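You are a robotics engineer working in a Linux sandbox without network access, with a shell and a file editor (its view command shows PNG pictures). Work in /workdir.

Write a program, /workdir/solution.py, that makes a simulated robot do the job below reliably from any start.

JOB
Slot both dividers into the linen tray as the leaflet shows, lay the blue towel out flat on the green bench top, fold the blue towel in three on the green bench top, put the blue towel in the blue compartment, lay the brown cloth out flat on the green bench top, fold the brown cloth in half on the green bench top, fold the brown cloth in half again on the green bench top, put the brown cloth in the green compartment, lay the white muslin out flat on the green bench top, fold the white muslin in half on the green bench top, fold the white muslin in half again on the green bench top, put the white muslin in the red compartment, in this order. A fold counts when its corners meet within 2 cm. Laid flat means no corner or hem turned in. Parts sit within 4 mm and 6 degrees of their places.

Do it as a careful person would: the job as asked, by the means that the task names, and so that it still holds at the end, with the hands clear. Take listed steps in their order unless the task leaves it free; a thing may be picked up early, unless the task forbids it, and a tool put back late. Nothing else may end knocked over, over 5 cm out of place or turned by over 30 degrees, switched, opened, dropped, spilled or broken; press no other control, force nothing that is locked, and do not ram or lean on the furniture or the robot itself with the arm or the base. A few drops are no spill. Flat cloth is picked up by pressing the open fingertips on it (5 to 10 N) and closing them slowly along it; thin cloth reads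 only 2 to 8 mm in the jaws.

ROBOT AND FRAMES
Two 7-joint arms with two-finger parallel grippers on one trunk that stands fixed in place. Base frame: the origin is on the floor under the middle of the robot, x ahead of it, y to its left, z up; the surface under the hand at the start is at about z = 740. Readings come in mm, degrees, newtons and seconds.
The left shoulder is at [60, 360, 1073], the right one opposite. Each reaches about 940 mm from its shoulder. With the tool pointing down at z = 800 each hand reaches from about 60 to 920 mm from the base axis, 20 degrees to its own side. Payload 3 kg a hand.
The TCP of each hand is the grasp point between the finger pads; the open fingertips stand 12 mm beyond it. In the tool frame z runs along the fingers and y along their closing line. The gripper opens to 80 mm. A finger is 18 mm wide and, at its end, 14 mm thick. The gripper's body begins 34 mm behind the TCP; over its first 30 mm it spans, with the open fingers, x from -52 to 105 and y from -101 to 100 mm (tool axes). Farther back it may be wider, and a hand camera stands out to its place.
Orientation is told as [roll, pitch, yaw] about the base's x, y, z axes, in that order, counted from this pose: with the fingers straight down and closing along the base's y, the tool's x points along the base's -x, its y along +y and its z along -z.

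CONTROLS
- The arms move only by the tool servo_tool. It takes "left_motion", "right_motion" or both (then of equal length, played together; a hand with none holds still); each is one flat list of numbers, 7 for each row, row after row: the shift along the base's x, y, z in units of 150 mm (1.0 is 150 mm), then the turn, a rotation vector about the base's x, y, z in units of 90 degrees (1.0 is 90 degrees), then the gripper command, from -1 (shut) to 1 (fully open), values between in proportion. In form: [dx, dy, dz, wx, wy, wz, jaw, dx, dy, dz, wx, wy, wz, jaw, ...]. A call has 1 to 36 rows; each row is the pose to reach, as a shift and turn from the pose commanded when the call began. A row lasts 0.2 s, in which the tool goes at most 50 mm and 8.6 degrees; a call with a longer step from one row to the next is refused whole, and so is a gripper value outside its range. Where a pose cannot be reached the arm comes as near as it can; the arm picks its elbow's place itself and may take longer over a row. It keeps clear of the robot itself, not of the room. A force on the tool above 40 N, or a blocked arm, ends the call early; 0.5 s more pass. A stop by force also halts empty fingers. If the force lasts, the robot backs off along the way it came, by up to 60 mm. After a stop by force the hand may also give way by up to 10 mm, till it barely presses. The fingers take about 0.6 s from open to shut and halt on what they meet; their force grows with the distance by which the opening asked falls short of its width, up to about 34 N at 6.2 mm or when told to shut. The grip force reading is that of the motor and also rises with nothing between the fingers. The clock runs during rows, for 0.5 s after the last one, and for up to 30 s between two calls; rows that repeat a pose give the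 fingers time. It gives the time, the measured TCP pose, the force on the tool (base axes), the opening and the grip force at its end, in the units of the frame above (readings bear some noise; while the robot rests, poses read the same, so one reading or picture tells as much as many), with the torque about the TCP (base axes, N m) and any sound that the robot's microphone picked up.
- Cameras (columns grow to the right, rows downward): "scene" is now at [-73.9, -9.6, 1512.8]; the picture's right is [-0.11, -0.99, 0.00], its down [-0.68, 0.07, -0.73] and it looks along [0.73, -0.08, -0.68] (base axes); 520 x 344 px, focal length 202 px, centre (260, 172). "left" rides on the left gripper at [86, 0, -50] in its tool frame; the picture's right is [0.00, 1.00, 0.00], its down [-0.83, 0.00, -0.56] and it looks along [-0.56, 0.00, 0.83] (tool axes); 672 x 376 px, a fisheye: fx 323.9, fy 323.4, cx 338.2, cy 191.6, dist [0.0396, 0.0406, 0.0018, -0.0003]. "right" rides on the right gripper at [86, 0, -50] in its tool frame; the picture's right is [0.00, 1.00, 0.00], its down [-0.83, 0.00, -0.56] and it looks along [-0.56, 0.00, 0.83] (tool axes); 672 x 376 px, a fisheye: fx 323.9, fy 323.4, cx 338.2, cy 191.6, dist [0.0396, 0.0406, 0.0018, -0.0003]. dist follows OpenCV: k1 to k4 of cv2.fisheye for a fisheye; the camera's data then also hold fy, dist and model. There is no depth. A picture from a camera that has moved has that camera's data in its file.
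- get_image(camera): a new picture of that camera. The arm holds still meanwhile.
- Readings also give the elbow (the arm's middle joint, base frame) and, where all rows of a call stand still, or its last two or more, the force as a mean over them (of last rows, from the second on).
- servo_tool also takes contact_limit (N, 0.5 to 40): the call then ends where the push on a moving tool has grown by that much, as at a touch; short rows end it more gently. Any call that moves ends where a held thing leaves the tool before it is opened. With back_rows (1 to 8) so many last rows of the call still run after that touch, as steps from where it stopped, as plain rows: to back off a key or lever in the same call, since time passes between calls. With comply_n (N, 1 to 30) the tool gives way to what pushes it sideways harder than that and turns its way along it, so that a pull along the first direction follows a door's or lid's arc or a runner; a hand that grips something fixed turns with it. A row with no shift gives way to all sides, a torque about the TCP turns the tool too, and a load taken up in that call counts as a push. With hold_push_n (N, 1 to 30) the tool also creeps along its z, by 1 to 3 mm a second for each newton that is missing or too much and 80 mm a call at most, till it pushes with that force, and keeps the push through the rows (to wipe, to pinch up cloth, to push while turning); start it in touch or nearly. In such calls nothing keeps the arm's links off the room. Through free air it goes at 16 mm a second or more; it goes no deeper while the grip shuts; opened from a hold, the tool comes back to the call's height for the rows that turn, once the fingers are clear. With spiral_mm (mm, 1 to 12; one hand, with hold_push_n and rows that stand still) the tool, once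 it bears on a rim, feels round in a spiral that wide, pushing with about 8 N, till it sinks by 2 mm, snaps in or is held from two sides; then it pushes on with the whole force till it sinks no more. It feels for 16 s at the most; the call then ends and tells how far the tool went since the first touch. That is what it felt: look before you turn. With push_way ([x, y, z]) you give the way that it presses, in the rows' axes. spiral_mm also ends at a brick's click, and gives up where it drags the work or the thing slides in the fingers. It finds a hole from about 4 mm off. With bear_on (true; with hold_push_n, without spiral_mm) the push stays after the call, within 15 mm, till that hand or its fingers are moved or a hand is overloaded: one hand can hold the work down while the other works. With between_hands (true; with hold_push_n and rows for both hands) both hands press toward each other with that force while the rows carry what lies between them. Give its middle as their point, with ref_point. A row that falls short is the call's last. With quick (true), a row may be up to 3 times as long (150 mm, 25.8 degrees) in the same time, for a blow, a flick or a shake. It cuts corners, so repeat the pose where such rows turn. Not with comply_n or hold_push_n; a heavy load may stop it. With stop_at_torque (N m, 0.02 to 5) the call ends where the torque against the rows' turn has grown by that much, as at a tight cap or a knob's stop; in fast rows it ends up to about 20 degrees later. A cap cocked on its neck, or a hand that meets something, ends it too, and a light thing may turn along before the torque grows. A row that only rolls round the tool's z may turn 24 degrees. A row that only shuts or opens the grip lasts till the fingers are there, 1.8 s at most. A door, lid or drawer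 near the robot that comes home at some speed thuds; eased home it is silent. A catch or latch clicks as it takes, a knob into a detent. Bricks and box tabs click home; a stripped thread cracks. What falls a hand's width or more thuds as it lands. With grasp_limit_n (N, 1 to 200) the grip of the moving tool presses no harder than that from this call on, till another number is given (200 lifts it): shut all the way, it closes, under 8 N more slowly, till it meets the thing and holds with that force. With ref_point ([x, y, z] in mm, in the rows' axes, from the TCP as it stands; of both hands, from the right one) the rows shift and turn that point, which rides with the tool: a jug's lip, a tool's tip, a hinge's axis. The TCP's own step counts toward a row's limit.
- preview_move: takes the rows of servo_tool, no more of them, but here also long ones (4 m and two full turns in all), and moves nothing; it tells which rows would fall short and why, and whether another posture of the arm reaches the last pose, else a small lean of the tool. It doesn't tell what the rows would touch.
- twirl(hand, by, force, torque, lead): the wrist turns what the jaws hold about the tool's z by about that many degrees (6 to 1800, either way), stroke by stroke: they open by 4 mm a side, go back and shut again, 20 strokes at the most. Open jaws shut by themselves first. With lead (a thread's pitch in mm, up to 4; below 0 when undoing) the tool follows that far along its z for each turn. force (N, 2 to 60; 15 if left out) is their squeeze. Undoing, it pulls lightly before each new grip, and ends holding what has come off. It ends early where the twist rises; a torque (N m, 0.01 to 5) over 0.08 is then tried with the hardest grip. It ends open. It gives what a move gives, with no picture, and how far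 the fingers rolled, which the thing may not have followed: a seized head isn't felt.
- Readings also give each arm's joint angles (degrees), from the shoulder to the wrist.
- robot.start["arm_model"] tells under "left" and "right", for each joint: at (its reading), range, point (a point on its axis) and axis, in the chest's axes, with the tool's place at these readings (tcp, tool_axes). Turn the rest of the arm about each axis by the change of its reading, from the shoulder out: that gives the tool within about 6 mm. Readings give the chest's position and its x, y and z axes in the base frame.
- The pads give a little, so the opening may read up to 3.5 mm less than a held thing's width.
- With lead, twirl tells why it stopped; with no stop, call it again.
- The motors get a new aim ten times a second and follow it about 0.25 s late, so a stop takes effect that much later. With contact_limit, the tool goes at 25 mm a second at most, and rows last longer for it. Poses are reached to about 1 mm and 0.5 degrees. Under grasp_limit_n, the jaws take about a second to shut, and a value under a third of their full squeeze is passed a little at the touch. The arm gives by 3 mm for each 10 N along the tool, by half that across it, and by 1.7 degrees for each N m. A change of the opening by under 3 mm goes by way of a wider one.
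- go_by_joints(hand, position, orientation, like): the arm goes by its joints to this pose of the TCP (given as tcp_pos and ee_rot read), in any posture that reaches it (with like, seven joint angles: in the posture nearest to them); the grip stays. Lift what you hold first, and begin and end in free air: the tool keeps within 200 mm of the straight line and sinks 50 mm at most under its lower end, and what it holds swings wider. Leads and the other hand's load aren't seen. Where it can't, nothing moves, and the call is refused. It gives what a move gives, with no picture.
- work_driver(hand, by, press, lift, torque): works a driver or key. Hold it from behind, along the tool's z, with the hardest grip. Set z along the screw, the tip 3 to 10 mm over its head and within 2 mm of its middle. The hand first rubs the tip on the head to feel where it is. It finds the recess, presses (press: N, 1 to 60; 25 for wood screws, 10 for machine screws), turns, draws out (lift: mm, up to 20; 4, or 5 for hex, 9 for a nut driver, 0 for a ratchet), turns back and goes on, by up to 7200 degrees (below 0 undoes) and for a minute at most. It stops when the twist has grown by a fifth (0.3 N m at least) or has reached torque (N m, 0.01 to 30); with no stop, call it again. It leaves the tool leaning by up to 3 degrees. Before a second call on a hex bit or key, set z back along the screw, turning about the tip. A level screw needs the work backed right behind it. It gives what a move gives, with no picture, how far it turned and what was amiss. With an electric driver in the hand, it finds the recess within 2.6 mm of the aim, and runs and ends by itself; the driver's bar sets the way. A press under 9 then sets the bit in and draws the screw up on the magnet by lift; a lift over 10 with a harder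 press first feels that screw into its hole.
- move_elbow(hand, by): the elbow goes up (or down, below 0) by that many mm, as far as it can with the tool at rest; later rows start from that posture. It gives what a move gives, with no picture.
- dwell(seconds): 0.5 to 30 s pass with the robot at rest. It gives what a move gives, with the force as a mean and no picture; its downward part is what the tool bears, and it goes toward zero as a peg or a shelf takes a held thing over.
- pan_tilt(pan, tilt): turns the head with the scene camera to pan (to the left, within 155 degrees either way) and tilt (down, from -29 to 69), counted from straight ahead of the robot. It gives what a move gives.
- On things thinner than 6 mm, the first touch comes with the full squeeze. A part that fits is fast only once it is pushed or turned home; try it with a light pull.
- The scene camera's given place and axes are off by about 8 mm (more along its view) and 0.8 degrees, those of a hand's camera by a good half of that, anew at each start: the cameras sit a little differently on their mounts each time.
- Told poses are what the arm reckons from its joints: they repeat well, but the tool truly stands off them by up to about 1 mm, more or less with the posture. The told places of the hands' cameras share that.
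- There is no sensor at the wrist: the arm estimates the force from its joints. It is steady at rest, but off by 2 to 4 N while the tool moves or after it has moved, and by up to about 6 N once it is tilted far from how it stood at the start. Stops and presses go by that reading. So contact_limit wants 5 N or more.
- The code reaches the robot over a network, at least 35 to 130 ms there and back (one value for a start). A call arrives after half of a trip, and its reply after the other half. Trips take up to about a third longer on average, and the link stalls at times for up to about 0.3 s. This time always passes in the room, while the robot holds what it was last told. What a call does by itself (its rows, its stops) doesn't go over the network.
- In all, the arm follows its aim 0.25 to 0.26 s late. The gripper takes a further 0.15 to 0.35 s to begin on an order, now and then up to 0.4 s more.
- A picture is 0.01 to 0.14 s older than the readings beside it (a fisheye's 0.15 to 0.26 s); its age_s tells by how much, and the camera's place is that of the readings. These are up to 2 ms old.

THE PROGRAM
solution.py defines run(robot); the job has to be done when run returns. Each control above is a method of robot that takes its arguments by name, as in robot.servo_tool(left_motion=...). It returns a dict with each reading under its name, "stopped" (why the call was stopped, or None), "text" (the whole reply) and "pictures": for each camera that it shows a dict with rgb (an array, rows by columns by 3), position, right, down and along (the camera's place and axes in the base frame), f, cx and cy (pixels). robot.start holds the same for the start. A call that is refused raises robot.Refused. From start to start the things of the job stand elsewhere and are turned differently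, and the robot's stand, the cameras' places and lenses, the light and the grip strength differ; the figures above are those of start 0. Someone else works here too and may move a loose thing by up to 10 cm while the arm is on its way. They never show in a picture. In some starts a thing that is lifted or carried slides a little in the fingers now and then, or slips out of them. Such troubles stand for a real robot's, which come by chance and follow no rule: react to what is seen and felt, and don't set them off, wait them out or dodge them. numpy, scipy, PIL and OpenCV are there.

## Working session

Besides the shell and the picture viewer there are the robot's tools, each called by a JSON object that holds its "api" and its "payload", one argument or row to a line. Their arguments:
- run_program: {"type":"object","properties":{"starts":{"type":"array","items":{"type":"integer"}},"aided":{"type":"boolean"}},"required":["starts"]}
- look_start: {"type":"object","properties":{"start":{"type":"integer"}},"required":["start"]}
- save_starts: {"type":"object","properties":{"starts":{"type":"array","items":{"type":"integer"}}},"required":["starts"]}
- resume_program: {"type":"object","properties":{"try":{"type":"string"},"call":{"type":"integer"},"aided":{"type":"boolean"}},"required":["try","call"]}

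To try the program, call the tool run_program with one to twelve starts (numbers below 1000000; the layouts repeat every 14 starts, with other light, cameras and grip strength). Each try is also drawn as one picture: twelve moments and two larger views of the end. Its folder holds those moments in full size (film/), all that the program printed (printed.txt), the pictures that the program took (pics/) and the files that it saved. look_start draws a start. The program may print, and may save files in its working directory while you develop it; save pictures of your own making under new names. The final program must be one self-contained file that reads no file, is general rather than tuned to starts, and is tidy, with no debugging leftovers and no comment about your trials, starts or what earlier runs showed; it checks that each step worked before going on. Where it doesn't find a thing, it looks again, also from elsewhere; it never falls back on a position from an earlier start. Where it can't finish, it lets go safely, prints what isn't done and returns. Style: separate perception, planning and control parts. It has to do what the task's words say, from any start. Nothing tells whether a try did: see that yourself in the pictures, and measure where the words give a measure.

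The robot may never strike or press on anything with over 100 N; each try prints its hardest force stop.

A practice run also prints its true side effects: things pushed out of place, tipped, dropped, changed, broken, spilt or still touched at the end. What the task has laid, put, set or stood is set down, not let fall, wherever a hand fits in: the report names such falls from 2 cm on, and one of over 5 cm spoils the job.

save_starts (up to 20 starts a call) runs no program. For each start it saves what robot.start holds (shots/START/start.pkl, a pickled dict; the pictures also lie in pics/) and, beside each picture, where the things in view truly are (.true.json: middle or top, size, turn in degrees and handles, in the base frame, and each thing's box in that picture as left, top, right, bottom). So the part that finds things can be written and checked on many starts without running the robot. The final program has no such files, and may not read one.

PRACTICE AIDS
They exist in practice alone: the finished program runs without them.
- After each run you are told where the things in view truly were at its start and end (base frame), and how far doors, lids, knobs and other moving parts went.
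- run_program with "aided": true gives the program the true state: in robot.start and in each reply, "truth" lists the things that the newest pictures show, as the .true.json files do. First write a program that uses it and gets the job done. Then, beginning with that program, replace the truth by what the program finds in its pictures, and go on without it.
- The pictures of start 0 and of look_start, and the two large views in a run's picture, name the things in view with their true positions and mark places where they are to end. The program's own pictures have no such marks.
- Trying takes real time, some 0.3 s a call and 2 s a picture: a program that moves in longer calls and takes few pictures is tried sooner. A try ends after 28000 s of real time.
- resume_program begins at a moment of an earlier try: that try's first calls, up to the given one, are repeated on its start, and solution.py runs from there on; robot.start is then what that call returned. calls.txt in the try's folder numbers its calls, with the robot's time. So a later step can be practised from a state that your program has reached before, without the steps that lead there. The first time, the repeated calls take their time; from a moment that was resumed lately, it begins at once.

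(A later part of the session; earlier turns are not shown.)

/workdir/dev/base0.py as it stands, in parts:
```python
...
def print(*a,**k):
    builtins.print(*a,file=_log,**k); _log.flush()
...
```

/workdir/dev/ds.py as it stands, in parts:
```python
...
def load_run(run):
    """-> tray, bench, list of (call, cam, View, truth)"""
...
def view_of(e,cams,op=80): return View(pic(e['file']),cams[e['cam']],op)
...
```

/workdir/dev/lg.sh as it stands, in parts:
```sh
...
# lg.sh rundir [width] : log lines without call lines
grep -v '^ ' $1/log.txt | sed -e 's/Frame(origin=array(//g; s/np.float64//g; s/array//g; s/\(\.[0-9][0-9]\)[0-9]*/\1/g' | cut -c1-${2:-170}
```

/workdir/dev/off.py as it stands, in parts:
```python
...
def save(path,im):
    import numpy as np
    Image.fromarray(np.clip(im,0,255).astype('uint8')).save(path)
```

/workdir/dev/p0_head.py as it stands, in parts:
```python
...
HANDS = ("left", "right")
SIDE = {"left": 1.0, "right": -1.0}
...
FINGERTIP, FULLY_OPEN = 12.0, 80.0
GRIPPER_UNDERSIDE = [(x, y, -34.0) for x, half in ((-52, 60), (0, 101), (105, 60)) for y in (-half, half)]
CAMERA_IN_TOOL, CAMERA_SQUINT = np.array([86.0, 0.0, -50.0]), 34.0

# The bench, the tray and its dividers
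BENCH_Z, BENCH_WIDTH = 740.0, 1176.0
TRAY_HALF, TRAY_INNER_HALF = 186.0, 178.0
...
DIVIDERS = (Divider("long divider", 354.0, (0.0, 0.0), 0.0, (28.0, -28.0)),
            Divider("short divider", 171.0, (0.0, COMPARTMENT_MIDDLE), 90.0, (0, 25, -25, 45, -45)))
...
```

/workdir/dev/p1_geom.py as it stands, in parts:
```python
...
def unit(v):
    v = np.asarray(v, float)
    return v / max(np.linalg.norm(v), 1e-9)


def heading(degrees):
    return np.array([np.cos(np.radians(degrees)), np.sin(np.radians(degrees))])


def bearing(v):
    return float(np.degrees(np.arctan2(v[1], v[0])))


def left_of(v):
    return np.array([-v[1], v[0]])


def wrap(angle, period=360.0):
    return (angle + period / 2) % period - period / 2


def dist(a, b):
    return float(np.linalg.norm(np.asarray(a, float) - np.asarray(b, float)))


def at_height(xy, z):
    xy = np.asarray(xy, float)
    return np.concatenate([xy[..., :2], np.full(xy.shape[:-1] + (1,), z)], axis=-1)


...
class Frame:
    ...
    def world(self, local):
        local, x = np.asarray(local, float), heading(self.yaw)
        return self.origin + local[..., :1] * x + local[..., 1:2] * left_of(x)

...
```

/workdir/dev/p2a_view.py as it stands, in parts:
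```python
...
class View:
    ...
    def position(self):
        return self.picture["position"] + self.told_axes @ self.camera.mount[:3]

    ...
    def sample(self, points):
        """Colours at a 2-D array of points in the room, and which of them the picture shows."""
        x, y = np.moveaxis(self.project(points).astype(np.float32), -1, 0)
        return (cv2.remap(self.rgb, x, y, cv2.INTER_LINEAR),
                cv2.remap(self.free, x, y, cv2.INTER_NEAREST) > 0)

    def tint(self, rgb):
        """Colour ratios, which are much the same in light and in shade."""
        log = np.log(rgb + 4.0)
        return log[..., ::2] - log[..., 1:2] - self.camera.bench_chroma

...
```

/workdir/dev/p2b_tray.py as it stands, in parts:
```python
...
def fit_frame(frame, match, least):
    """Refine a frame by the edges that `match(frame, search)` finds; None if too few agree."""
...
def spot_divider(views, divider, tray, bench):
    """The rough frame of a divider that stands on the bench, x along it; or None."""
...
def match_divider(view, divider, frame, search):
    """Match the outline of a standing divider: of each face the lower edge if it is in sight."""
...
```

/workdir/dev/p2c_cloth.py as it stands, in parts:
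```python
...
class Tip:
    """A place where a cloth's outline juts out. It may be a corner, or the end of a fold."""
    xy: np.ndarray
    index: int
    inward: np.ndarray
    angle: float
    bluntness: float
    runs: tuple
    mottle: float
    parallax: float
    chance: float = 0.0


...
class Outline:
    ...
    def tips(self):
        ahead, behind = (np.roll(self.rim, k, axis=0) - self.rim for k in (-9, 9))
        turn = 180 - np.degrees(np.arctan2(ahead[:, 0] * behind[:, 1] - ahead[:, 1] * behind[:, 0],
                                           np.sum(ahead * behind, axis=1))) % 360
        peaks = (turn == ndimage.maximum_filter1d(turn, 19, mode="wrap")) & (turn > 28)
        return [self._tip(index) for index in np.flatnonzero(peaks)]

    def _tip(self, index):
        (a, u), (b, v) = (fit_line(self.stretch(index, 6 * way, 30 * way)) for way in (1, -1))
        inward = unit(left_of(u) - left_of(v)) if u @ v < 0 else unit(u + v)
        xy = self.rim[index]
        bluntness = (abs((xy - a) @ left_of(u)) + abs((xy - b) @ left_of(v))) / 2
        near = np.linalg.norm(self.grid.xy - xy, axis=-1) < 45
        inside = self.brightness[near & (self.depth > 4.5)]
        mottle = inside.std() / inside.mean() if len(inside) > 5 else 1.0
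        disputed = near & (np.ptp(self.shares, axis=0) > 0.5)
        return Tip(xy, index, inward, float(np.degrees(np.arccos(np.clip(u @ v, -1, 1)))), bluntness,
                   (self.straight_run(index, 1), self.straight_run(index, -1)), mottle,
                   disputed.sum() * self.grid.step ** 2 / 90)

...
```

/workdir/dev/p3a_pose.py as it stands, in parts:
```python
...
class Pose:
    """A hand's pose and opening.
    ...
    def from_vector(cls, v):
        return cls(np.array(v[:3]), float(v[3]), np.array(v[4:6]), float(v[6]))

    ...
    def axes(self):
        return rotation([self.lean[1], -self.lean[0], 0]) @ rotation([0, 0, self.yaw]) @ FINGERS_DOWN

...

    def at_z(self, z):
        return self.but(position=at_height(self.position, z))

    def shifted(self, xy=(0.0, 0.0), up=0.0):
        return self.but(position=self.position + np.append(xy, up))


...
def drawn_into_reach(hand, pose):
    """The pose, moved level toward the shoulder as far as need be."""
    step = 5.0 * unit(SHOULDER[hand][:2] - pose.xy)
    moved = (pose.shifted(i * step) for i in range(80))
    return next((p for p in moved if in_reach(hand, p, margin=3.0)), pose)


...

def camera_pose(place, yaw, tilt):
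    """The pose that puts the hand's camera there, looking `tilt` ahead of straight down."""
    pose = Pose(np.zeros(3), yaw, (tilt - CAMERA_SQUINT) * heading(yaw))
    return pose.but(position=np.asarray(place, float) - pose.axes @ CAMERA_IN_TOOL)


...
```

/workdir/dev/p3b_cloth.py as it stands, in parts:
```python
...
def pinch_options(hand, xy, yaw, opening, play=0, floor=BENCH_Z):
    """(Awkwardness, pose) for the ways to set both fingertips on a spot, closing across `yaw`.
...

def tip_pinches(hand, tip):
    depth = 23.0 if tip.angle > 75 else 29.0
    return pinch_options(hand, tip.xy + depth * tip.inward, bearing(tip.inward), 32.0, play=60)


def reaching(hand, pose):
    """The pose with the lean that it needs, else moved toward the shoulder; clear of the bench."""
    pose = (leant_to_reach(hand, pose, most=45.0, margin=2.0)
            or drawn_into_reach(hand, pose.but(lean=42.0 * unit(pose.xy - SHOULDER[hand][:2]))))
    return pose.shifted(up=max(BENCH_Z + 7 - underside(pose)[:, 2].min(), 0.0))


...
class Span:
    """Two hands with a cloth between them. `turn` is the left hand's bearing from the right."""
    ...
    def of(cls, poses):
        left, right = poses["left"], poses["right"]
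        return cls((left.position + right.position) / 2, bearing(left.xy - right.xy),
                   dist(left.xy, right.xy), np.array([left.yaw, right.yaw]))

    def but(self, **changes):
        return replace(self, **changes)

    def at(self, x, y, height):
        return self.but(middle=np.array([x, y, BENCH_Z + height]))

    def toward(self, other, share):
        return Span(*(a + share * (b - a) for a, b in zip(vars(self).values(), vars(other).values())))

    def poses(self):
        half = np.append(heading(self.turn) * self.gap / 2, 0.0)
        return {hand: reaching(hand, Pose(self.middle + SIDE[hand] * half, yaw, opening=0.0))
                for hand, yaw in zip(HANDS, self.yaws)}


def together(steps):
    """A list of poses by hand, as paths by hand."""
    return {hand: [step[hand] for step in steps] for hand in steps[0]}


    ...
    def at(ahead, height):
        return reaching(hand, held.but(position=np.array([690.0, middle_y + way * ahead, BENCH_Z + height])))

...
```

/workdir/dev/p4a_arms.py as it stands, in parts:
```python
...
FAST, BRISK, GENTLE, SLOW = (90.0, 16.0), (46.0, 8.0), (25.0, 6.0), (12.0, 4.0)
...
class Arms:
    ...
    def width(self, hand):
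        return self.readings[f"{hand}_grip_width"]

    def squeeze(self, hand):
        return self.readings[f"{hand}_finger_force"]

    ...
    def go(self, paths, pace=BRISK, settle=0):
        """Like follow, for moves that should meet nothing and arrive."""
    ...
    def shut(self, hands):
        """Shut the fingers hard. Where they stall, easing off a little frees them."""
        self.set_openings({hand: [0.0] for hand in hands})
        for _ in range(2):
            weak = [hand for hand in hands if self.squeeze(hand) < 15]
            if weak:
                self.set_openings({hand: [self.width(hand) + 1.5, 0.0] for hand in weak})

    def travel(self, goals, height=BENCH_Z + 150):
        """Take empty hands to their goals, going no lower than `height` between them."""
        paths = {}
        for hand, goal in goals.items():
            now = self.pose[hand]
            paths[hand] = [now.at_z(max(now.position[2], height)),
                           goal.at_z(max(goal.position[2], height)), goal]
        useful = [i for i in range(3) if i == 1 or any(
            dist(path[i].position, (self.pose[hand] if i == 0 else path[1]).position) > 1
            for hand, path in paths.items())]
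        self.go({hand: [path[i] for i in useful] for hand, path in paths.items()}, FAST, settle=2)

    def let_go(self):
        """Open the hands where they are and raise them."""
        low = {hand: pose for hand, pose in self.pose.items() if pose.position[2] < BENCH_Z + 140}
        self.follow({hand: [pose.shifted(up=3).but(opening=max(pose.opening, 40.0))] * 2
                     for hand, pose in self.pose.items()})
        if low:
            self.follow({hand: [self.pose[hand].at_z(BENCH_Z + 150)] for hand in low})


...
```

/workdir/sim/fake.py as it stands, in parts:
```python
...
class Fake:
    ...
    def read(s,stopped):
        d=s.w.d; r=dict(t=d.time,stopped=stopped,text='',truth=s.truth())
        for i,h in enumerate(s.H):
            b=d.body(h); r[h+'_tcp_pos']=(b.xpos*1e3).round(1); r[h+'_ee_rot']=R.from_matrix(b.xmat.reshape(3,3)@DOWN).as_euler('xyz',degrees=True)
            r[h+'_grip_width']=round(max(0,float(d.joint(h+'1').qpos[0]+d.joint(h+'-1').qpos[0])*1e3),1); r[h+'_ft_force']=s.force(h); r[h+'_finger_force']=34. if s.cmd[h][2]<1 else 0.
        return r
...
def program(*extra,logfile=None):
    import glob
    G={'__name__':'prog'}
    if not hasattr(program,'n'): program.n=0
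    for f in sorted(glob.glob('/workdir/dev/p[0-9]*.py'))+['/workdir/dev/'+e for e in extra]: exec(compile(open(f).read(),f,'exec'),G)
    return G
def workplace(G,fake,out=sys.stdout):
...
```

View /workdir/v/m.png

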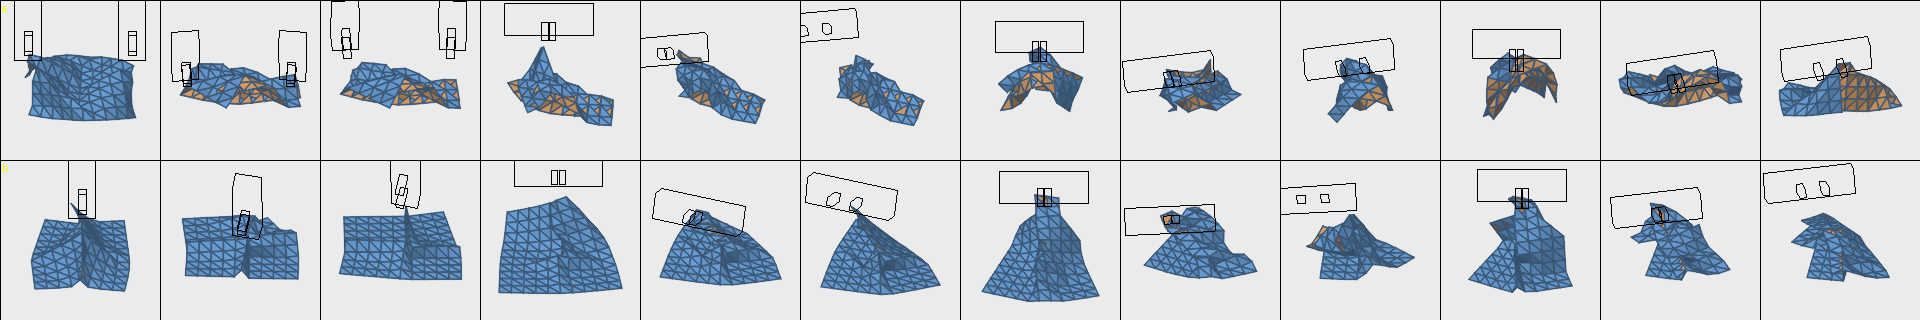

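```bash
cd /workdir
cd dev; python3 - <<'E'
s=open('p0_head.py').read()
s=s.replace('''CAMERA_IN_TOOL,''','''HAND_BALLS = np.array([(0, -70, -62, 36), (0, 70, -62, 36), (0, 0, -70, 52), (75, -35, -60, 36),
                       (75, 35, -60, 36), (0, 0, -140, 58), (0, 0, -215, 62)], float)
CAMERA_IN_TOOL,''').replace('BENCH_Z, BENCH_WIDTH = 740.0, 1176.0','BENCH_Z, BENCH_WIDTH, BENCH_RIM = 740.0, 1176.0, 7.0').replace('265.0','275.0')
open('p0_head.py','w').write(s)
s=open('p2c_cloth.py').read()
s=s.replace("    inward: np.ndarray\n","    inward: np.ndarray\n    edges: dict\n").replace("return Tip(xy, index, inward, float(","return Tip(xy, index, inward, {1: u, -1: v}, float(")
open('p2c_cloth.py','w').write(s)
s=open('p3a_pose.py').read()
s=s.replace('''    def at_z(self, z):''','''    def toward(self, other, share):
        return Pose.from_vector(self.vector + share * (other.vector - self.vector))

    def at_z(self, z):''')
s=s.replace('''def camera_pose(''','''def clearance(poses):
    """The least distance between the two hands."""
    left, right = (poses[hand].position + HAND_BALLS[:, :3] @ poses[hand].axes.T for hand in HANDS)
    radii = HAND_BALLS[:, 3]
    return (np.linalg.norm(left[:, None] - right, axis=2) - radii[:, None] - radii).min()


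def kept_apart(poses, margin=45.0):
    """The two poses, moved away from each other as far as need be."""
    step = 6.0 * unit(poses["left"].xy - poses["right"].xy + [0.0, 1.0])
    for _ in range(40):
        if clearance(poses) >= margin:
            break
        poses = {hand: drawn_into_reach(hand, pose.shifted(SIDE[hand] * step))
                 for hand, pose in poses.items()}
    return poses


def together(steps):
    """A list of poses by hand, as paths by hand."""
    return {hand: [step[hand] for step in steps] for hand in steps[0]}


def route(starts, goals, height):
    """Steps for both hands that keep them apart, and no lower than `height` on the way."""
    def raised(poses):
        return {hand: drawn_into_reach(hand, pose.at_z(max(pose.position[2], height)))
                for hand, pose in poses.items()}

    first, last = raised(starts), raised(goals)
    way = [{hand: first[hand].toward(last[hand], share).but(opening=goals[hand].opening)
            for hand in HANDS} for share in np.linspace(0, 1, 8)]
    if min(map(clearance, way)) < 45:
        way = [kept_apart(step) for step in way]
    else:
        way = [way[-1]]
    steps = [first] + way + [last, goals]
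    return [step for before, step in zip([starts] + steps, steps)
            if any(dist(before[hand].vector, step[hand].vector) > 1 for hand in HANDS)] or [goals]


def camera_pose(''')
open('p3a_pose.py','w').write(s)
s=open('p4a_arms.py').read()
a=s.index('        paths = {}\n        for hand, goal in goals.items():'); b=s.index('    def let_go')
s=s[:a]+'''        self.go(together(route(dict(self.pose), {**self.pose, **goals}, height)), FAST, settle=2)

'''+s[b:]
s=s.replace("if self.squeeze(hand) < 15]","if self.squeeze(hand) < 15 and self.width(hand) > 0.5]")
open('p4a_arms.py','w').write(s)
s=open('p3b_cloth.py').read()
a=s.index('def tip_pinches'); b=s.index('def reaching')
s=s[:a]+s[b:]
a=s.index('def together')
s=s[:a]+'''def corner_pinches(hand, tip, way):
    """(Awkwardness, pose, the hem's bearing) for pinching up the hem that leaves a tip one way round."""
    hem, angle = tip.edges[way], np.radians(np.clip(tip.angle, 50, 130))
    along = np.clip((18 + 20 * np.cos(angle)) / np.sin(angle), 8, 36)
    xy = tip.xy - 3.0 * tip.inward + along * hem + 20.0 * way * left_of(hem)
    return pinch_options(hand, xy, bearing(hem), 44.0, play=45)


@dataclass(frozen=True, eq=False)
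class HemGrip:
    """A pinch for each hand at the ends of a hem. `side` is 1 if the cloth lies before the hem."""
    pinches: dict
    side: float
    awkwardness: float

    @classmethod
    def plan(cls, tips, middle):
        """Plan for a tip in each hand, of a cloth with this middle; None if the hands cannot."""
        apart = tips["left"].xy - tips["right"].xy
        turn = 90.0 + wrap(bearing(apart) - 90.0)
        if not -15 < turn < 195:
            return None
        side = 1.0 if (middle - tips["right"].xy) @ left_of(apart) > 0 else -1.0
        options = []
        for hand in HANDS:
            way, chord = -side * SIDE[hand], turn - 90.0 - 90.0 * SIDE[hand]
            outward = chord + wrap(bearing(tips[hand].edges[way]) - chord)
            options.append([(cost, pose) for cost, pose in corner_pinches(hand, tips[hand], way)
                            if abs(pose.yaw - outward) < 50])
        grips = [cls(dict(zip(HANDS, (left, right))), side, a + b)
                 for (a, left), (b, right) in itertools.product(*options)]
        grips.sort(key=lambda grip: grip.awkwardness)
        return next((grip for grip in grips if clearance(grip.pinches) > 8), None)


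def level_span(xy, height, turn, gap):
    """A span whose fingers close across it, with the cameras on the outer sides."""
    return Span(at_height(xy, BENCH_Z + height), turn, gap, np.array([turn - 180.0, turn]))


def lifting_path(pinches, hanging):
    """From the pinches to a span from which the cloth hangs."""
    start = Span.of(pinches)
    raised = start.at(*start.middle[:2], 130)
    clear = {hand: pose.shifted(up=45).but(opening=0.0) for hand, pose in pinches.items()}
    return [clear] + [raised.toward(hanging, share).poses() for share in np.linspace(0, 1, 6)]


def laying_path(ends, way, drop, extra=30.0):
    """Brush the lower hem of a hanging cloth on the bench, then draw the cloth out to `ends`."""
    marks = [(drop + extra + 20, drop + 14, 0.0)]
    marks += [((drop + extra - 10) * (1 - share), (drop - 12) * (1 - share) ** 0.9, share)
              for share in np.linspace(0, 1, 7)]
    return [{hand: reaching(hand, end.shifted(-behind * way).but(lean=np.multiply(end.lean, share))
                            .at_z(max(BENCH_Z + FINGERTIP + height, end.position[2])))
             for hand, end in ends.items()} for behind, height, share in marks]
'''
s=s.replace('''return cls((left.position + right.position) / 2, bearing(left.xy - right.xy),''','''return cls((left.position + right.position) / 2, 90.0 + wrap(bearing(left.xy - right.xy) - 90.0),''')
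s=s.replace('''    def poses(self):
        half = np.append(heading(self.turn) * self.gap / 2, 0.0)
        return {hand: reaching(hand, Pose(self.middle + SIDE[hand] * half, yaw, opening=0.0))
                for hand, yaw in zip(HANDS, self.yaws)}
''','''    def upright(self):
        half = np.append(heading(self.turn) * self.gap / 2, 0.0)
        return {hand: Pose(self.middle + SIDE[hand] * half, yaw, opening=0.0)
                for hand, yaw in zip(HANDS, self.yaws)}

    def poses(self):
        return {hand: reaching(hand, pose) for hand, pose in self.upright().items()}
''')
open('p3b_cloth.py','w').write(s)
E
for s in 0 2 4 3; do echo == $s; grep -n -B1 -A14 -E 'fine ' ../runs/012_start$s/log.txt | sed -e 's/Frame(origin=array(//g; s/np.float64//g; s/array//g; s/\(\.[0-9]\)[0-9]*/\1/g' | grep -vE '^--' | cut -c1-175 | grep -E 'fine|sunk|spiral|SETB|SEAT|contact_limit' | head -24; done
```

```text
== 0
14:[ 20    20s w   49] fine [ 783.7, -337.1]), yaw=(-2.1)) {'centre': [783.0, -336.0, 761.0], 'yaw': -92.0, 'tilt': 0}
16-   .  22   25.9 3 {'contact_limit': 15} r[ 756.  -336.5  773. ][ -0.  -0. 178.] F[-1. -3.  0.] w42.1 g0 
20-   .  26   33.4 6 {'contact_limit': 8} r[ 728.7 -573.3  793.6][  -0.    1. -179.] F[ 0. -3.  0.] w9.7 g33 STOP stopped in row 5 (right hand): the force on the tool changed 
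21-[ 26    33s w   74] sunk [-0.1  0.2 14.6]
22-   .  27   37.8 4 {'hold_push_n': 12, 'spiral_mm': 4} r[ 726.7 -574.2  779. ][ -0.  -3. 180.] F[-2. -2. -0.] w9.7 g34 STOP stopped in row 4 (right hand): it sank and bears 
23-[ 27    38s w   83] spiral [-2.1 -0.7  0. ]
36:[ 39    53s w  112] fine [ 917.9, -207.2]), yaw=(-86.5)) {'centre': [917.0, -207.0, 761.0], 'yaw': 4.0, 'tilt': 0}
38-   .  41   58.7 3 {'contact_limit': 15} r[ 919.4 -232.9  773.3][-28.  -0.  93.] F[-1. -2. -2.] w41.6 g0 
42-   .  45   65.9 5 {'contact_limit': 8} r[ 754.9 -507.4  793.4][ 0. -0. 90.] F[-2. -2.  2.] w9.4 g34 STOP stopped in row 4 (right hand): the force on the tool changed by as 
43-[ 45    66s w  133] sunk [ 0.3 -0.9 14.4]
44-   .  46   83.1 4 {'hold_push_n': 12, 'spiral_mm': 4} r[ 754.4 -507.3  793.3][-0.  0. 90.] F[0. 1. 7.] w9.4 g34 
45-[ 46    83s w  174] spiral [-0.2 -0.8 14.3]
46-   .  47   99.8 4 {'hold_push_n': 12, 'spiral_mm': 8} r[ 760.3 -508.8  793.2][-0.  0. 90.] F[-3.  3.  6.] w9.4 g34 
47-[ 47   100s w  213] spiral [ 5.7 -2.3 14.2]
49-   .  49  103.9 3 {'contact_limit': 8} r[ 919.7 -233.7  783.5][-28.  -2.  94.] F[ 0. -1. -0.] w9.4 g34 STOP stopped in row 3 (right hand): the force on the tool changed by 
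50-[ 49   104s w  223] SETBACK the short divider did not find its slots
58:[ 57   112s w  241] fine None {'centre': [927.0, -204.0, 745.0], 'yaw': -167.0, 'tilt': 90}
59-[ 57   112s w  241] SETBACK the short divider is no longer where it was
66:[ 64   119s w  254] fine None {'centre': [927.0, -204.0, 745.0], 'yaw': -167.0, 'tilt': 90}
67-[ 64   119s w  254] SETBACK the short divider is no longer where it was
74:[ 71   126s w  268] fine None {'centre': [927.0, -204.0, 745.0], 'yaw': -167.0, 'tilt': 90}
75-[ 71   126s w  268] SETBACK the short divider is no longer where it was
82:[ 78   133s w  283] fine [ 941.9, -213.1]), yaw=(-76.7)) {'centre': [927.0, -204.0, 745.0], 'yaw': -167.0, 'tilt': 90}
== 2
14:[ 20    21s w   55] fine None {'centre': [787.0, -335.0, 761.0], 'yaw': -88.0, 'tilt': 0}
15-[ 20    21s w   55] SETBACK the long divider is no longer where it was
22:[ 27    28s w   70] fine None {'centre': [787.0, -335.0, 761.0], 'yaw': -88.0, 'tilt': 0}
23-[ 27    28s w   70] SETBACK the long divider is no longer where it was
30:[ 34    35s w   86] fine None {'centre': [787.0, -335.0, 761.0], 'yaw': -88.0, 'tilt': 0}
31-[ 34    35s w   86] SETBACK the long divider is no longer where it was
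38:[ 41    42s w  101] fine [ 786.8, -338.1]), yaw=(1.2)) {'centre': [787.0, -335.0, 761.0], 'yaw': -88.0, 'tilt': 0}
40-   .  43   48.0 3 {'contact_limit': 15} r[ 759.  -339.2  773.1][   0.    0. -179.] F[ 2. -1.  2.] w42.0 g0 
43-[ 45    51s w  116] SETBACK stopped in row 8 (right hand): the held thing left the tool; the commanded pose is now the measured one
51:[ 53    60s w  134] fine None {'centre': [783.0, -338.0, 761.0], 'yaw': -88.0, 'tilt': 0}
52-[ 53    60s w  134] SETBACK the long divider is no longer where it was
60:[ 60    68s w  152] fine [ 912.9, -193.5]), yaw=(66.6)) {'centre': [913.0, -191.0, 761.0], 'yaw': -23.0, 'tilt': 0}
62-   .  62   74.0 3 {'contact_limit': 15} r[ 894.9 -234.   773.6][-20.   0.  66.] F[ 2. -1.  1.] w42.0 g0 
66-   .  66   82.5 6 {'contact_limit': 8} r[ 756.7 -529.9  780.6][-0. -0. 90.] F[ 3. -1.  0.] w9.5 g41 STOP stopped in row 6 (right hand): the force on the tool changed by as 
67-[ 66    82s w  176] sunk [0.3 0.3 1.6]
72-[ 70    87s w  184] SETBACK the short divider does not sit in its slots
80:[ 78    97s w  202] fine None {'centre': [757.0, -483.0, 767.0], 'yaw': 0.0, 'tilt': 0}
81-[ 78    97s w  202] SETBACK the short divider is no longer where it was
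88:[ 85   104s w  216] fine None {'centre': [757.0, -483.0, 767.0], 'yaw': 0.0, 'tilt': 0}
89-[ 85   104s w  216] SETBACK the short divider is no longer where it was
96:[ 92   111s w  230] fine None {'centre': [757.0, -483.0, 767.0], 'yaw': 0.0, 'tilt': 0}
97-[ 92   111s w  230] SETBACK the short divider is no longer where it was
104:[ 99   118s w  243] fine None {'centre': [757.0, -483.0, 767.0], 'yaw': 0.0, 'tilt': 0}
105-[ 99   118s w  243] SETBACK the short divider is no longer where it was
== 4
14:[ 20    21s w   56] fine [ 780.6, -344.8]), yaw=(-5.6)) {'centre': [781.0, -344.0, 761.0], 'yaw': -96.0, 'tilt': 0}
16-   .  22   26.9 3 {'contact_limit': 15} r[ 752.8 -342.2  773.1][  0.   0. 174.] F[-1.  1.  1.] w42.1 g0 
20-   .  26   34.6 6 {'contact_limit': 8} r[ 728.  -573.4  810.9][   0.    0. -180.] F[-0.  2.  2.] w9.0 g43 STOP stopped in row 3 (right hand): the force on the tool changed 
21-[ 26    35s w   78] sunk [ 0.4  0.8 31.9]
22-   .  27   40.8 4 {'hold_push_n': 12, 'spiral_mm': 4} r[ 725.2 -576.6  795.9][  -0.   -2. -180.] F[-1.  1.  1.] w9.0 g43 STOP stopped in row 4 (right hand): it sank and bea
23-[ 27    41s w   93] spiral [-2.4 -2.4 16.9]
24-   .  28   57.8 4 {'hold_push_n': 12, 'spiral_mm': 8} r[ 725.8 -570.5  794.1][  -0.   -2. -180.] F[-6.  2.  6.] w9.0 g43 
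25-[ 28    58s w  134] spiral [-1.8  3.7 15.1]
27-   .  30   61.9 3 {'contact_limit': 8} r[ 753.8 -342.3  787.9][ -0.   0. 174.] F[-2. -1. -0.] w9.0 g42 STOP stopped in row 2 (right hand): the force on the tool changed by 
28-[ 30    62s w  143] SETBACK the long divider did not find its slots
36:[ 38    71s w  162] fine [ 780.8, -345.3]), yaw=(-5.7)) {'centre': [781.0, -345.0, 761.0], 'yaw': -96.0, 'tilt': 0}
38-   .  40   76.7 4 {'contact_limit': 15} r[ 753.4 -342.   772.9][  0.   0. 174.] F[-0.  1.  0.] w41.8 g0 
42-   .  44   83.9 5 {'contact_limit': 8} r[ 724.9 -569.8  778.8][  -0.    0. -180.] F[-1.  2. -1.] w9.7 g43 STOP stopped in row 5 (right hand): the force on the tool changed 
43-[ 44    84s w  184] sunk [ 0.4  0.3 -0.2]
49-[ 49    90s w  195] SEATED {'centre': [753.0, -569.0, 767.0], 'yaw': -90.0, 'tilt': 0}
56:[ 56    99s w  210] fine [ 908.2, -159.4]), yaw=(-73.9)) {'centre': [909.0, -158.0, 761.0], 'yaw': 16.0, 'tilt': 0}
58-   .  58  104.6 4 {'contact_limit': 15} r[ 900.8 -135.4  772.6][-28.  -0. 106.] F[ 0.  0. -0.] w42.1 g0 
62-   .  62  113.0 6 {'contact_limit': 8} r[ 752.9 -454.6  780.5][ 0.  0. 90.] F[-1.  0. -1.] w9.4 g43 STOP stopped in row 6 (right hand): the force on the tool changed by as 
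63-[ 62   113s w  232] sunk [0.8 0.1 1.5]
68-[ 66   118s w  240] SEATED {'centre': [752.0, -479.0, 767.0], 'yaw': 0.0, 'tilt': 0}
== 3
14:[ 20    22s w   55] fine [ 762.9, -333.4]), yaw=(2.9)) {'centre': [763.0, -334.0, 761.0], 'yaw': -87.0, 'tilt': 0}
16-   .  22   27.9 4 {'contact_limit': 15} r[ 735.3 -334.9  772.8][   0.    0. -177.] F[-1. -2. -0.] w42.1 g0 
19-[ 24    32s w   69] SETBACK stopped in row 8 (right hand): the held thing left the tool; the commanded pose is now the measured one
27:[ 32    41s w   87] fine [ 749. , -342.2]), yaw=(4.4)) {'centre': [749.0, -342.0, 761.0], 'yaw': -86.0, 'tilt': 0}
29-   .  34   46.7 4 {'contact_limit': 15} r[ 721.2 -344.4  773.4][   0.    0. -176.] F[-2. -1. -0.] w42.1 g0 
33-   .  38   54.5 6 {'contact_limit': 8} r[ 729.7 -574.5  779.7][   0.    0. -180.] F[-2. -2. -1.] w9.8 g32 STOP stopped in row 6 (right hand): the force on the tool changed 
34-[ 38    54s w  112] sunk [ 0.2 -0.1  0.7]
40-[ 43    61s w  124] SEATED {'centre': [757.0, -574.0, 767.0], 'yaw': -90.0, 'tilt': 0}
47:[ 50    70s w  142] fine [ 890.7, -215. ]), yaw=(-63.3)) {'centre': [890.0, -216.0, 761.0], 'yaw': 27.0, 'tilt': 0}
49-   .  52   75.9 4 {'contact_limit': 15} r[ 869.5 -174.3  772.2][-12.  -0. 117.] F[-1. -1. -2.] w42.1 g0 
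53-   .  56   84.0 6 {'contact_limit': 8} r[ 757.6 -436.8  778.9][ 0.  0. 90.] F[-1. -1.  1.] w9.8 g33 STOP stopped in row 6 (right hand): the force on the tool changed by as 
54-[ 56    84s w  166] sunk [ 0.6  0.  -0.1]
59-[ 60    89s w  174] SEATED {'centre': [757.0, -483.0, 767.0], 'yaw': 0.0, 'tilt': 0}
```

```bash
cd /workdir; grep -hE 'sunk|spiral \[' runs/0{09,10,11,12}_start*/log.txt | sed 's/.*\] s/s/' | tr '\n' ';' | sed 's/;sunk/\nsunk/g' | awk '{printf "%s | ", $0; if (NR%3==0) print ""}'; echo; grep -E '^\[.*tray' runs/012_start0/log.txt | head -4 | sed -e 's/Frame(origin=array(//g; s/np.float64//g' | cut -c1-170; sed -n 38,49p runs/012_start0/log.txt | cut -c1-170; cat > /tmp/a.py <<'E'
__name__='x'
exec(open('/workdir/dev/t_seg.py').read())
tray,bench,cams,es=load_run('runs/012_start0'); ims=[]
for e in es:
    if e['call'] in (18,32,37,55):
        v=view_of(e,cams); ims.append(cv2.resize(v.rgb[:,100:572],None,fx=1.6,fy=1.6,interpolation=cv2.INTER_CUBIC))
print([e['call'] for e in es][:22])
save('v/m.png',np.vstack([np.hstack(ims[:2]),np.hstack(ims[2:4])]) if len(ims)>3 else np.hstack(ims))
E
python3 /tmp/a.py
```

```text
sunk [-0.   0.1 -0.3] | sunk [0.8 0.6 0.4] | sunk [ 1.2  0.4 18.6];spiral [ 2.9  6.8 -1.1] t: 50.8 | 
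sunk [ 0.8 -0.2  7.3];spiral [ 5.2 -3.1  7.3] t: 89.7 | sunk [ 4.6 -3.2  7.1] | sunk [ 1.3 -0.4 -0.4] | 
sunk [ 0.6  0.8 -0.3] | sunk [-0.5 -0.1 -1.2] | sunk [-0.3 -0.  18.1];spiral [ 2.2  6.3 -0.8] t: 49.7 | 
sunk [ 0.5  0.1 -0.1] | sunk [0.1 0.3 0.6] | sunk [-0.5  0.3 13.4];spiral [ 1.6  1.1 -0.7] | 
sunk [ 0.8 -0.7 -0.4] | sunk [ 0.5 -0.  13.1];spiral [ 1.1  0.1 -0.7] | sunk [-0.3  0.  -0.2] | 
sunk [ 0.3  0.3 14. ];spiral [-0.1 -0.4  0.1] | sunk [-0.1  0.2 14.6];spiral [-2.1 -0.7  0. ] | sunk [ 0.3 -0.9 14.4];spiral [-0.2 -0.8 14.3];spiral [ 5.7 -2.3 14.2] | 
sunk [ 0.6 -0.3 -0.5] | sunk [ 0.  -0.4 -0.9] | sunk [0.3 0.3 1.6] | 
sunk [ 0.2 -0.1  0.7] | sunk [ 0.6  0.  -0.1] | sunk [ 0.4  0.8 31.9];spiral [-2.4 -2.4 16.9];spiral [-1.8  3.7 15.1] | 
sunk [ 0.4  0.3 -0.2] | sunk [0.8 0.1 1.5] | sunk [-0.5 -0.3 12.8];spiral [ 0.9 -0.3 -1.2] | 
sunk [ 0.5 -0.  -1.2]; | 
[ 18    19s w   45] tray [ 756.8, -573.4]), yaw=(0.09946512911666568)) {'centre': [756.0, -575.0, 760.0], 'yaw': -90.0, 'tilt': 0}
[ 32    44s w   95] tray [ 754.2, -573.1]), yaw=(0.13925206064797507)) {'centre': [754.0, -574.0, 760.0], 'yaw': -90.0, 'tilt': 0}
[ 37    51s w  107] tray [ 754.8, -573. ]), yaw=(0.18763340141017376)) {'centre': [754.0, -574.0, 760.0], 'yaw': -90.0, 'tilt': 0}
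[ 55   110s w  236] tray [ 753.6, -577.3]), yaw=(-0.9279873388874286)) {'centre': [753.0, -578.0, 760.0], 'yaw': -91.0, 'tilt': 0}
   .  41   58.7 3 {'contact_limit': 15} r[ 919.4 -232.9  773.3][-28.  -0.  93.] F[-1. -2. -2.] w41.6 g0 
   .  42   60.0 1  r[ 919.4 -232.9  773.3][-28.  -0.  93.] F[ 0. -3. -1.] w9.2 g34 
   .  43   62.6 10  r[ 754.5 -506.6  838.8][-0.  0. 90.] F[-2. -1. -0.] w9.2 g34 
   .  44   63.5 2  r[ 754.1 -505.8  828.7][ 0.  0. 91.] F[-1. -1. -0.] w9.2 g35 
   .  45   65.9 5 {'contact_limit': 8} r[ 754.9 -507.4  793.4][ 0. -0. 90.] F[-2. -2.  2.] w9.4 g34 STOP stopped in row 4 (right hand): the force on the tool changed by a
[ 45    66s w  133] sunk [ 0.3 -0.9 14.4]
   .  46   83.1 4 {'hold_push_n': 12, 'spiral_mm': 4} r[ 754.4 -507.3  793.3][-0.  0. 90.] F[0. 1. 7.] w9.4 g34 
[ 46    83s w  174] spiral [-0.2 -0.8 14.3]
   .  47   99.8 4 {'hold_push_n': 12, 'spiral_mm': 8} r[ 760.3 -508.8  793.2][-0.  0. 90.] F[-3.  3.  6.] w9.4 g34 
[ 47   100s w  213] spiral [ 5.7 -2.3 14.2]
   .  48  102.5 9  r[ 918.6 -233.7  790.1][-27.  -3.  94.] F[-1. -1. -2.] w9.4 g34 
   .  49  103.9 3 {'contact_limit': 8} r[ 919.7 -233.7  783.5][-28.  -2.  94.] F[ 0. -1. -0.] w9.4 g34 STOP stopped in row 3 (right hand): the force on the tool changed b
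[2, 3, 5, 6, 9, 10, 12, 13, 16, 18, 20, 32, 35, 37, 39, 53, 55, 57, 60, 62, 64, 67]
```

View /workdir/v/m.png

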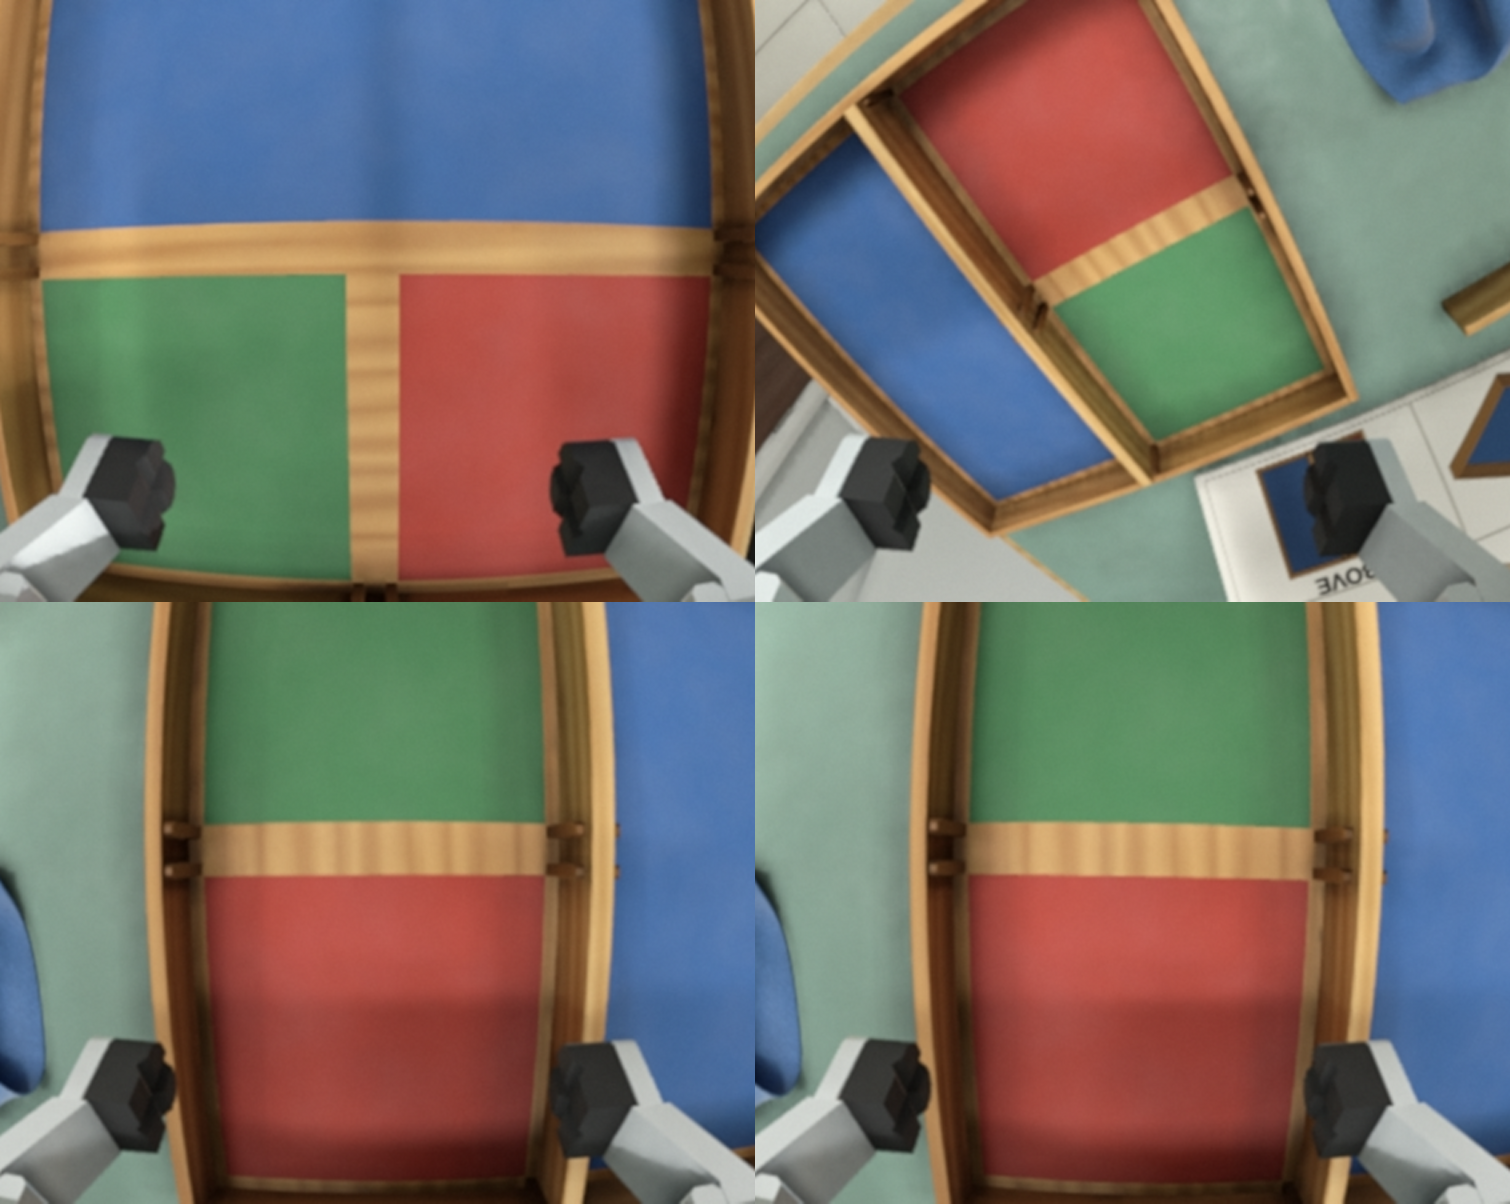

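```bash
cd /workdir; grep -c 'left the tool' runs/01[0-4]*/log.txt | grep -v ':0'; cat > /tmp/a.py <<'E'
__name__='x'
exec(open('/workdir/dev/t_seg.py').read())
tray,bench,cams,es=load_run('runs/012_start2'); ims=[]; d=DIVIDERS[0]
for e in es:
    if e['call'] in (20,27,41,53):
        v=view_of(e,cams); r=spot_divider([v],d,tray,bench); f=r and fit_frame(r,lambda f,s:match_divider(v,d,f,s),d.length/8)
        print(r,f,f and [len(m.local) for m in match_divider(v,d,f,2.5)],v.position); ims.append(v.rgb)
save('v/m.png',np.vstack([np.hstack(ims[:2])]))
E
python3 /tmp/a.py
```

```text
runs/012_start2/log.txt:2
runs/012_start3/log.txt:2
Frame(origin=array([ 788., -339.]), yaw=np.float64(2.0)) Frame(origin=array([ 786.73962156, -338.84654317]), yaw=np.float64(1.3217339765433982)) [54, 1, 54, 0] [ 782.87055343 -336.53099179  972.99301145]
Frame(origin=array([ 786.5, -339. ]), yaw=np.float64(2.0)) Frame(origin=array([ 785.73241718, -337.65704616]), yaw=np.float64(1.2623850040767446)) [54, 1, 52, 0] [ 780.45980701 -337.62284755  972.59981037]
Frame(origin=array([ 788., -339.]), yaw=np.float64(2.0)) Frame(origin=array([ 786.78919945, -338.08504142]), yaw=np.float64(1.2432113198482508)) [54, 3, 54, 0] [ 783.17450176 -336.82811086  973.59237004]
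Frame(origin=array([ 783.5, -342. ]), yaw=np.float64(2.0)) Frame(origin=array([ 782.14330358, -341.15873081]), yaw=np.float64(1.6841554162924999)) [54, 2, 54, 1] [ 779.2706589  -341.60530632  972.40110703]
```

View /workdir/v/m.png

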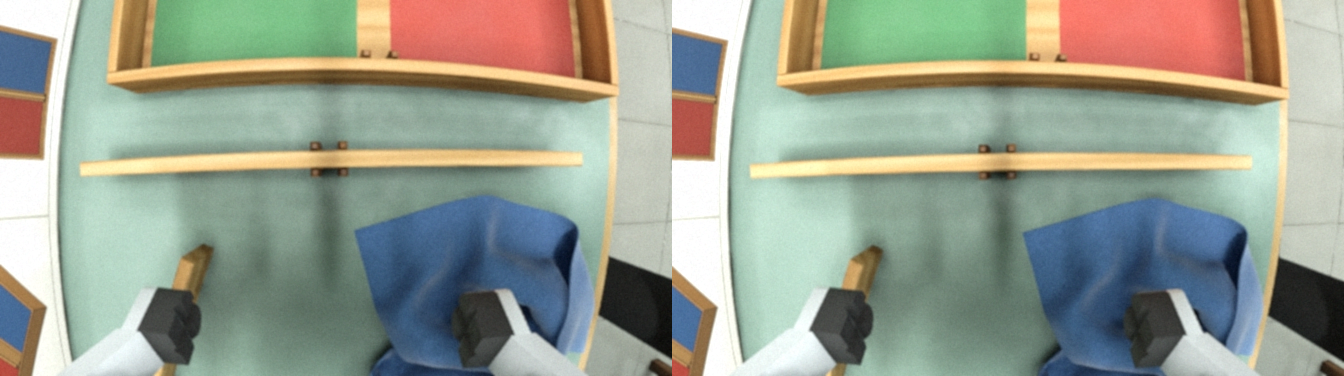

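```bash
cd /workdir; cat > /tmp/a.py <<'E'
__name__='x'
exec(open('/workdir/dev/t_seg.py').read())
np.set_printoptions(precision=2,suppress=True,linewidth=200)
tray,bench,cams,es=load_run('runs/012_start2'); d=DIVIDERS[0]
e=[e for e in es if e['call']==20][0]; v=view_of(e,cams); r=spot_divider([v],d,tray,bench); f=fit_frame(r,lambda f,s:match_divider(v,d,f,s),d.length/8)
for s in (1,-1):
    L=np.stack([s*np.arange(171,186,1.),np.zeros(15)],1); rgb=v.sample(at_height(f.world(L),782)[None])[0][0]; print(rgb.T.round()); print(v.tint(rgb).T)
print([[len(m.local) for m in match_divider(v,d,f,s)] for s in (2.5,4,6,14)])
E
python3 /tmp/a.py
```

```text
[[255. 255. 255. 255. 254. 237. 210. 188. 174. 169. 170. 169. 169. 170. 171.]
 [243. 241. 241. 241. 239. 229. 214. 204. 197. 197. 198. 199. 201. 201. 201.]
 [180. 180. 181. 182. 184. 181. 177. 176. 178. 180. 182. 183. 184. 184. 183.]]
[[ 0.21  0.22  0.22  0.22  0.22  0.2   0.15  0.09  0.04  0.02  0.01  0.   -0.    0.    0.  ]
 [-0.21 -0.21 -0.2  -0.19 -0.18 -0.15 -0.1  -0.06 -0.02 -0.01 -0.   -0.01 -0.01 -0.01 -0.01]]
[[255. 255. 254. 255. 255. 252. 241. 221. 207. 200. 197. 196. 196. 196. 196.]
 [245. 245. 243. 246. 247. 243. 239. 231. 227. 226. 226. 227. 229. 228. 226.]
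 [194. 192. 190. 192. 194. 195. 198. 202. 207. 210. 211. 213. 213. 211. 210.]]
[[ 0.2   0.21  0.21  0.2   0.2   0.2   0.17  0.12  0.07  0.04  0.03  0.02  0.01  0.01  0.02]
 [-0.15 -0.16 -0.16 -0.16 -0.16 -0.13 -0.1  -0.05 -0.01  0.01  0.02  0.02  0.01  0.01  0.  ]]
[[54, 1, 54, 0], [54, 2, 54, 0], [54, 2, 54, 0], [54, 2, 53, 0]]
```

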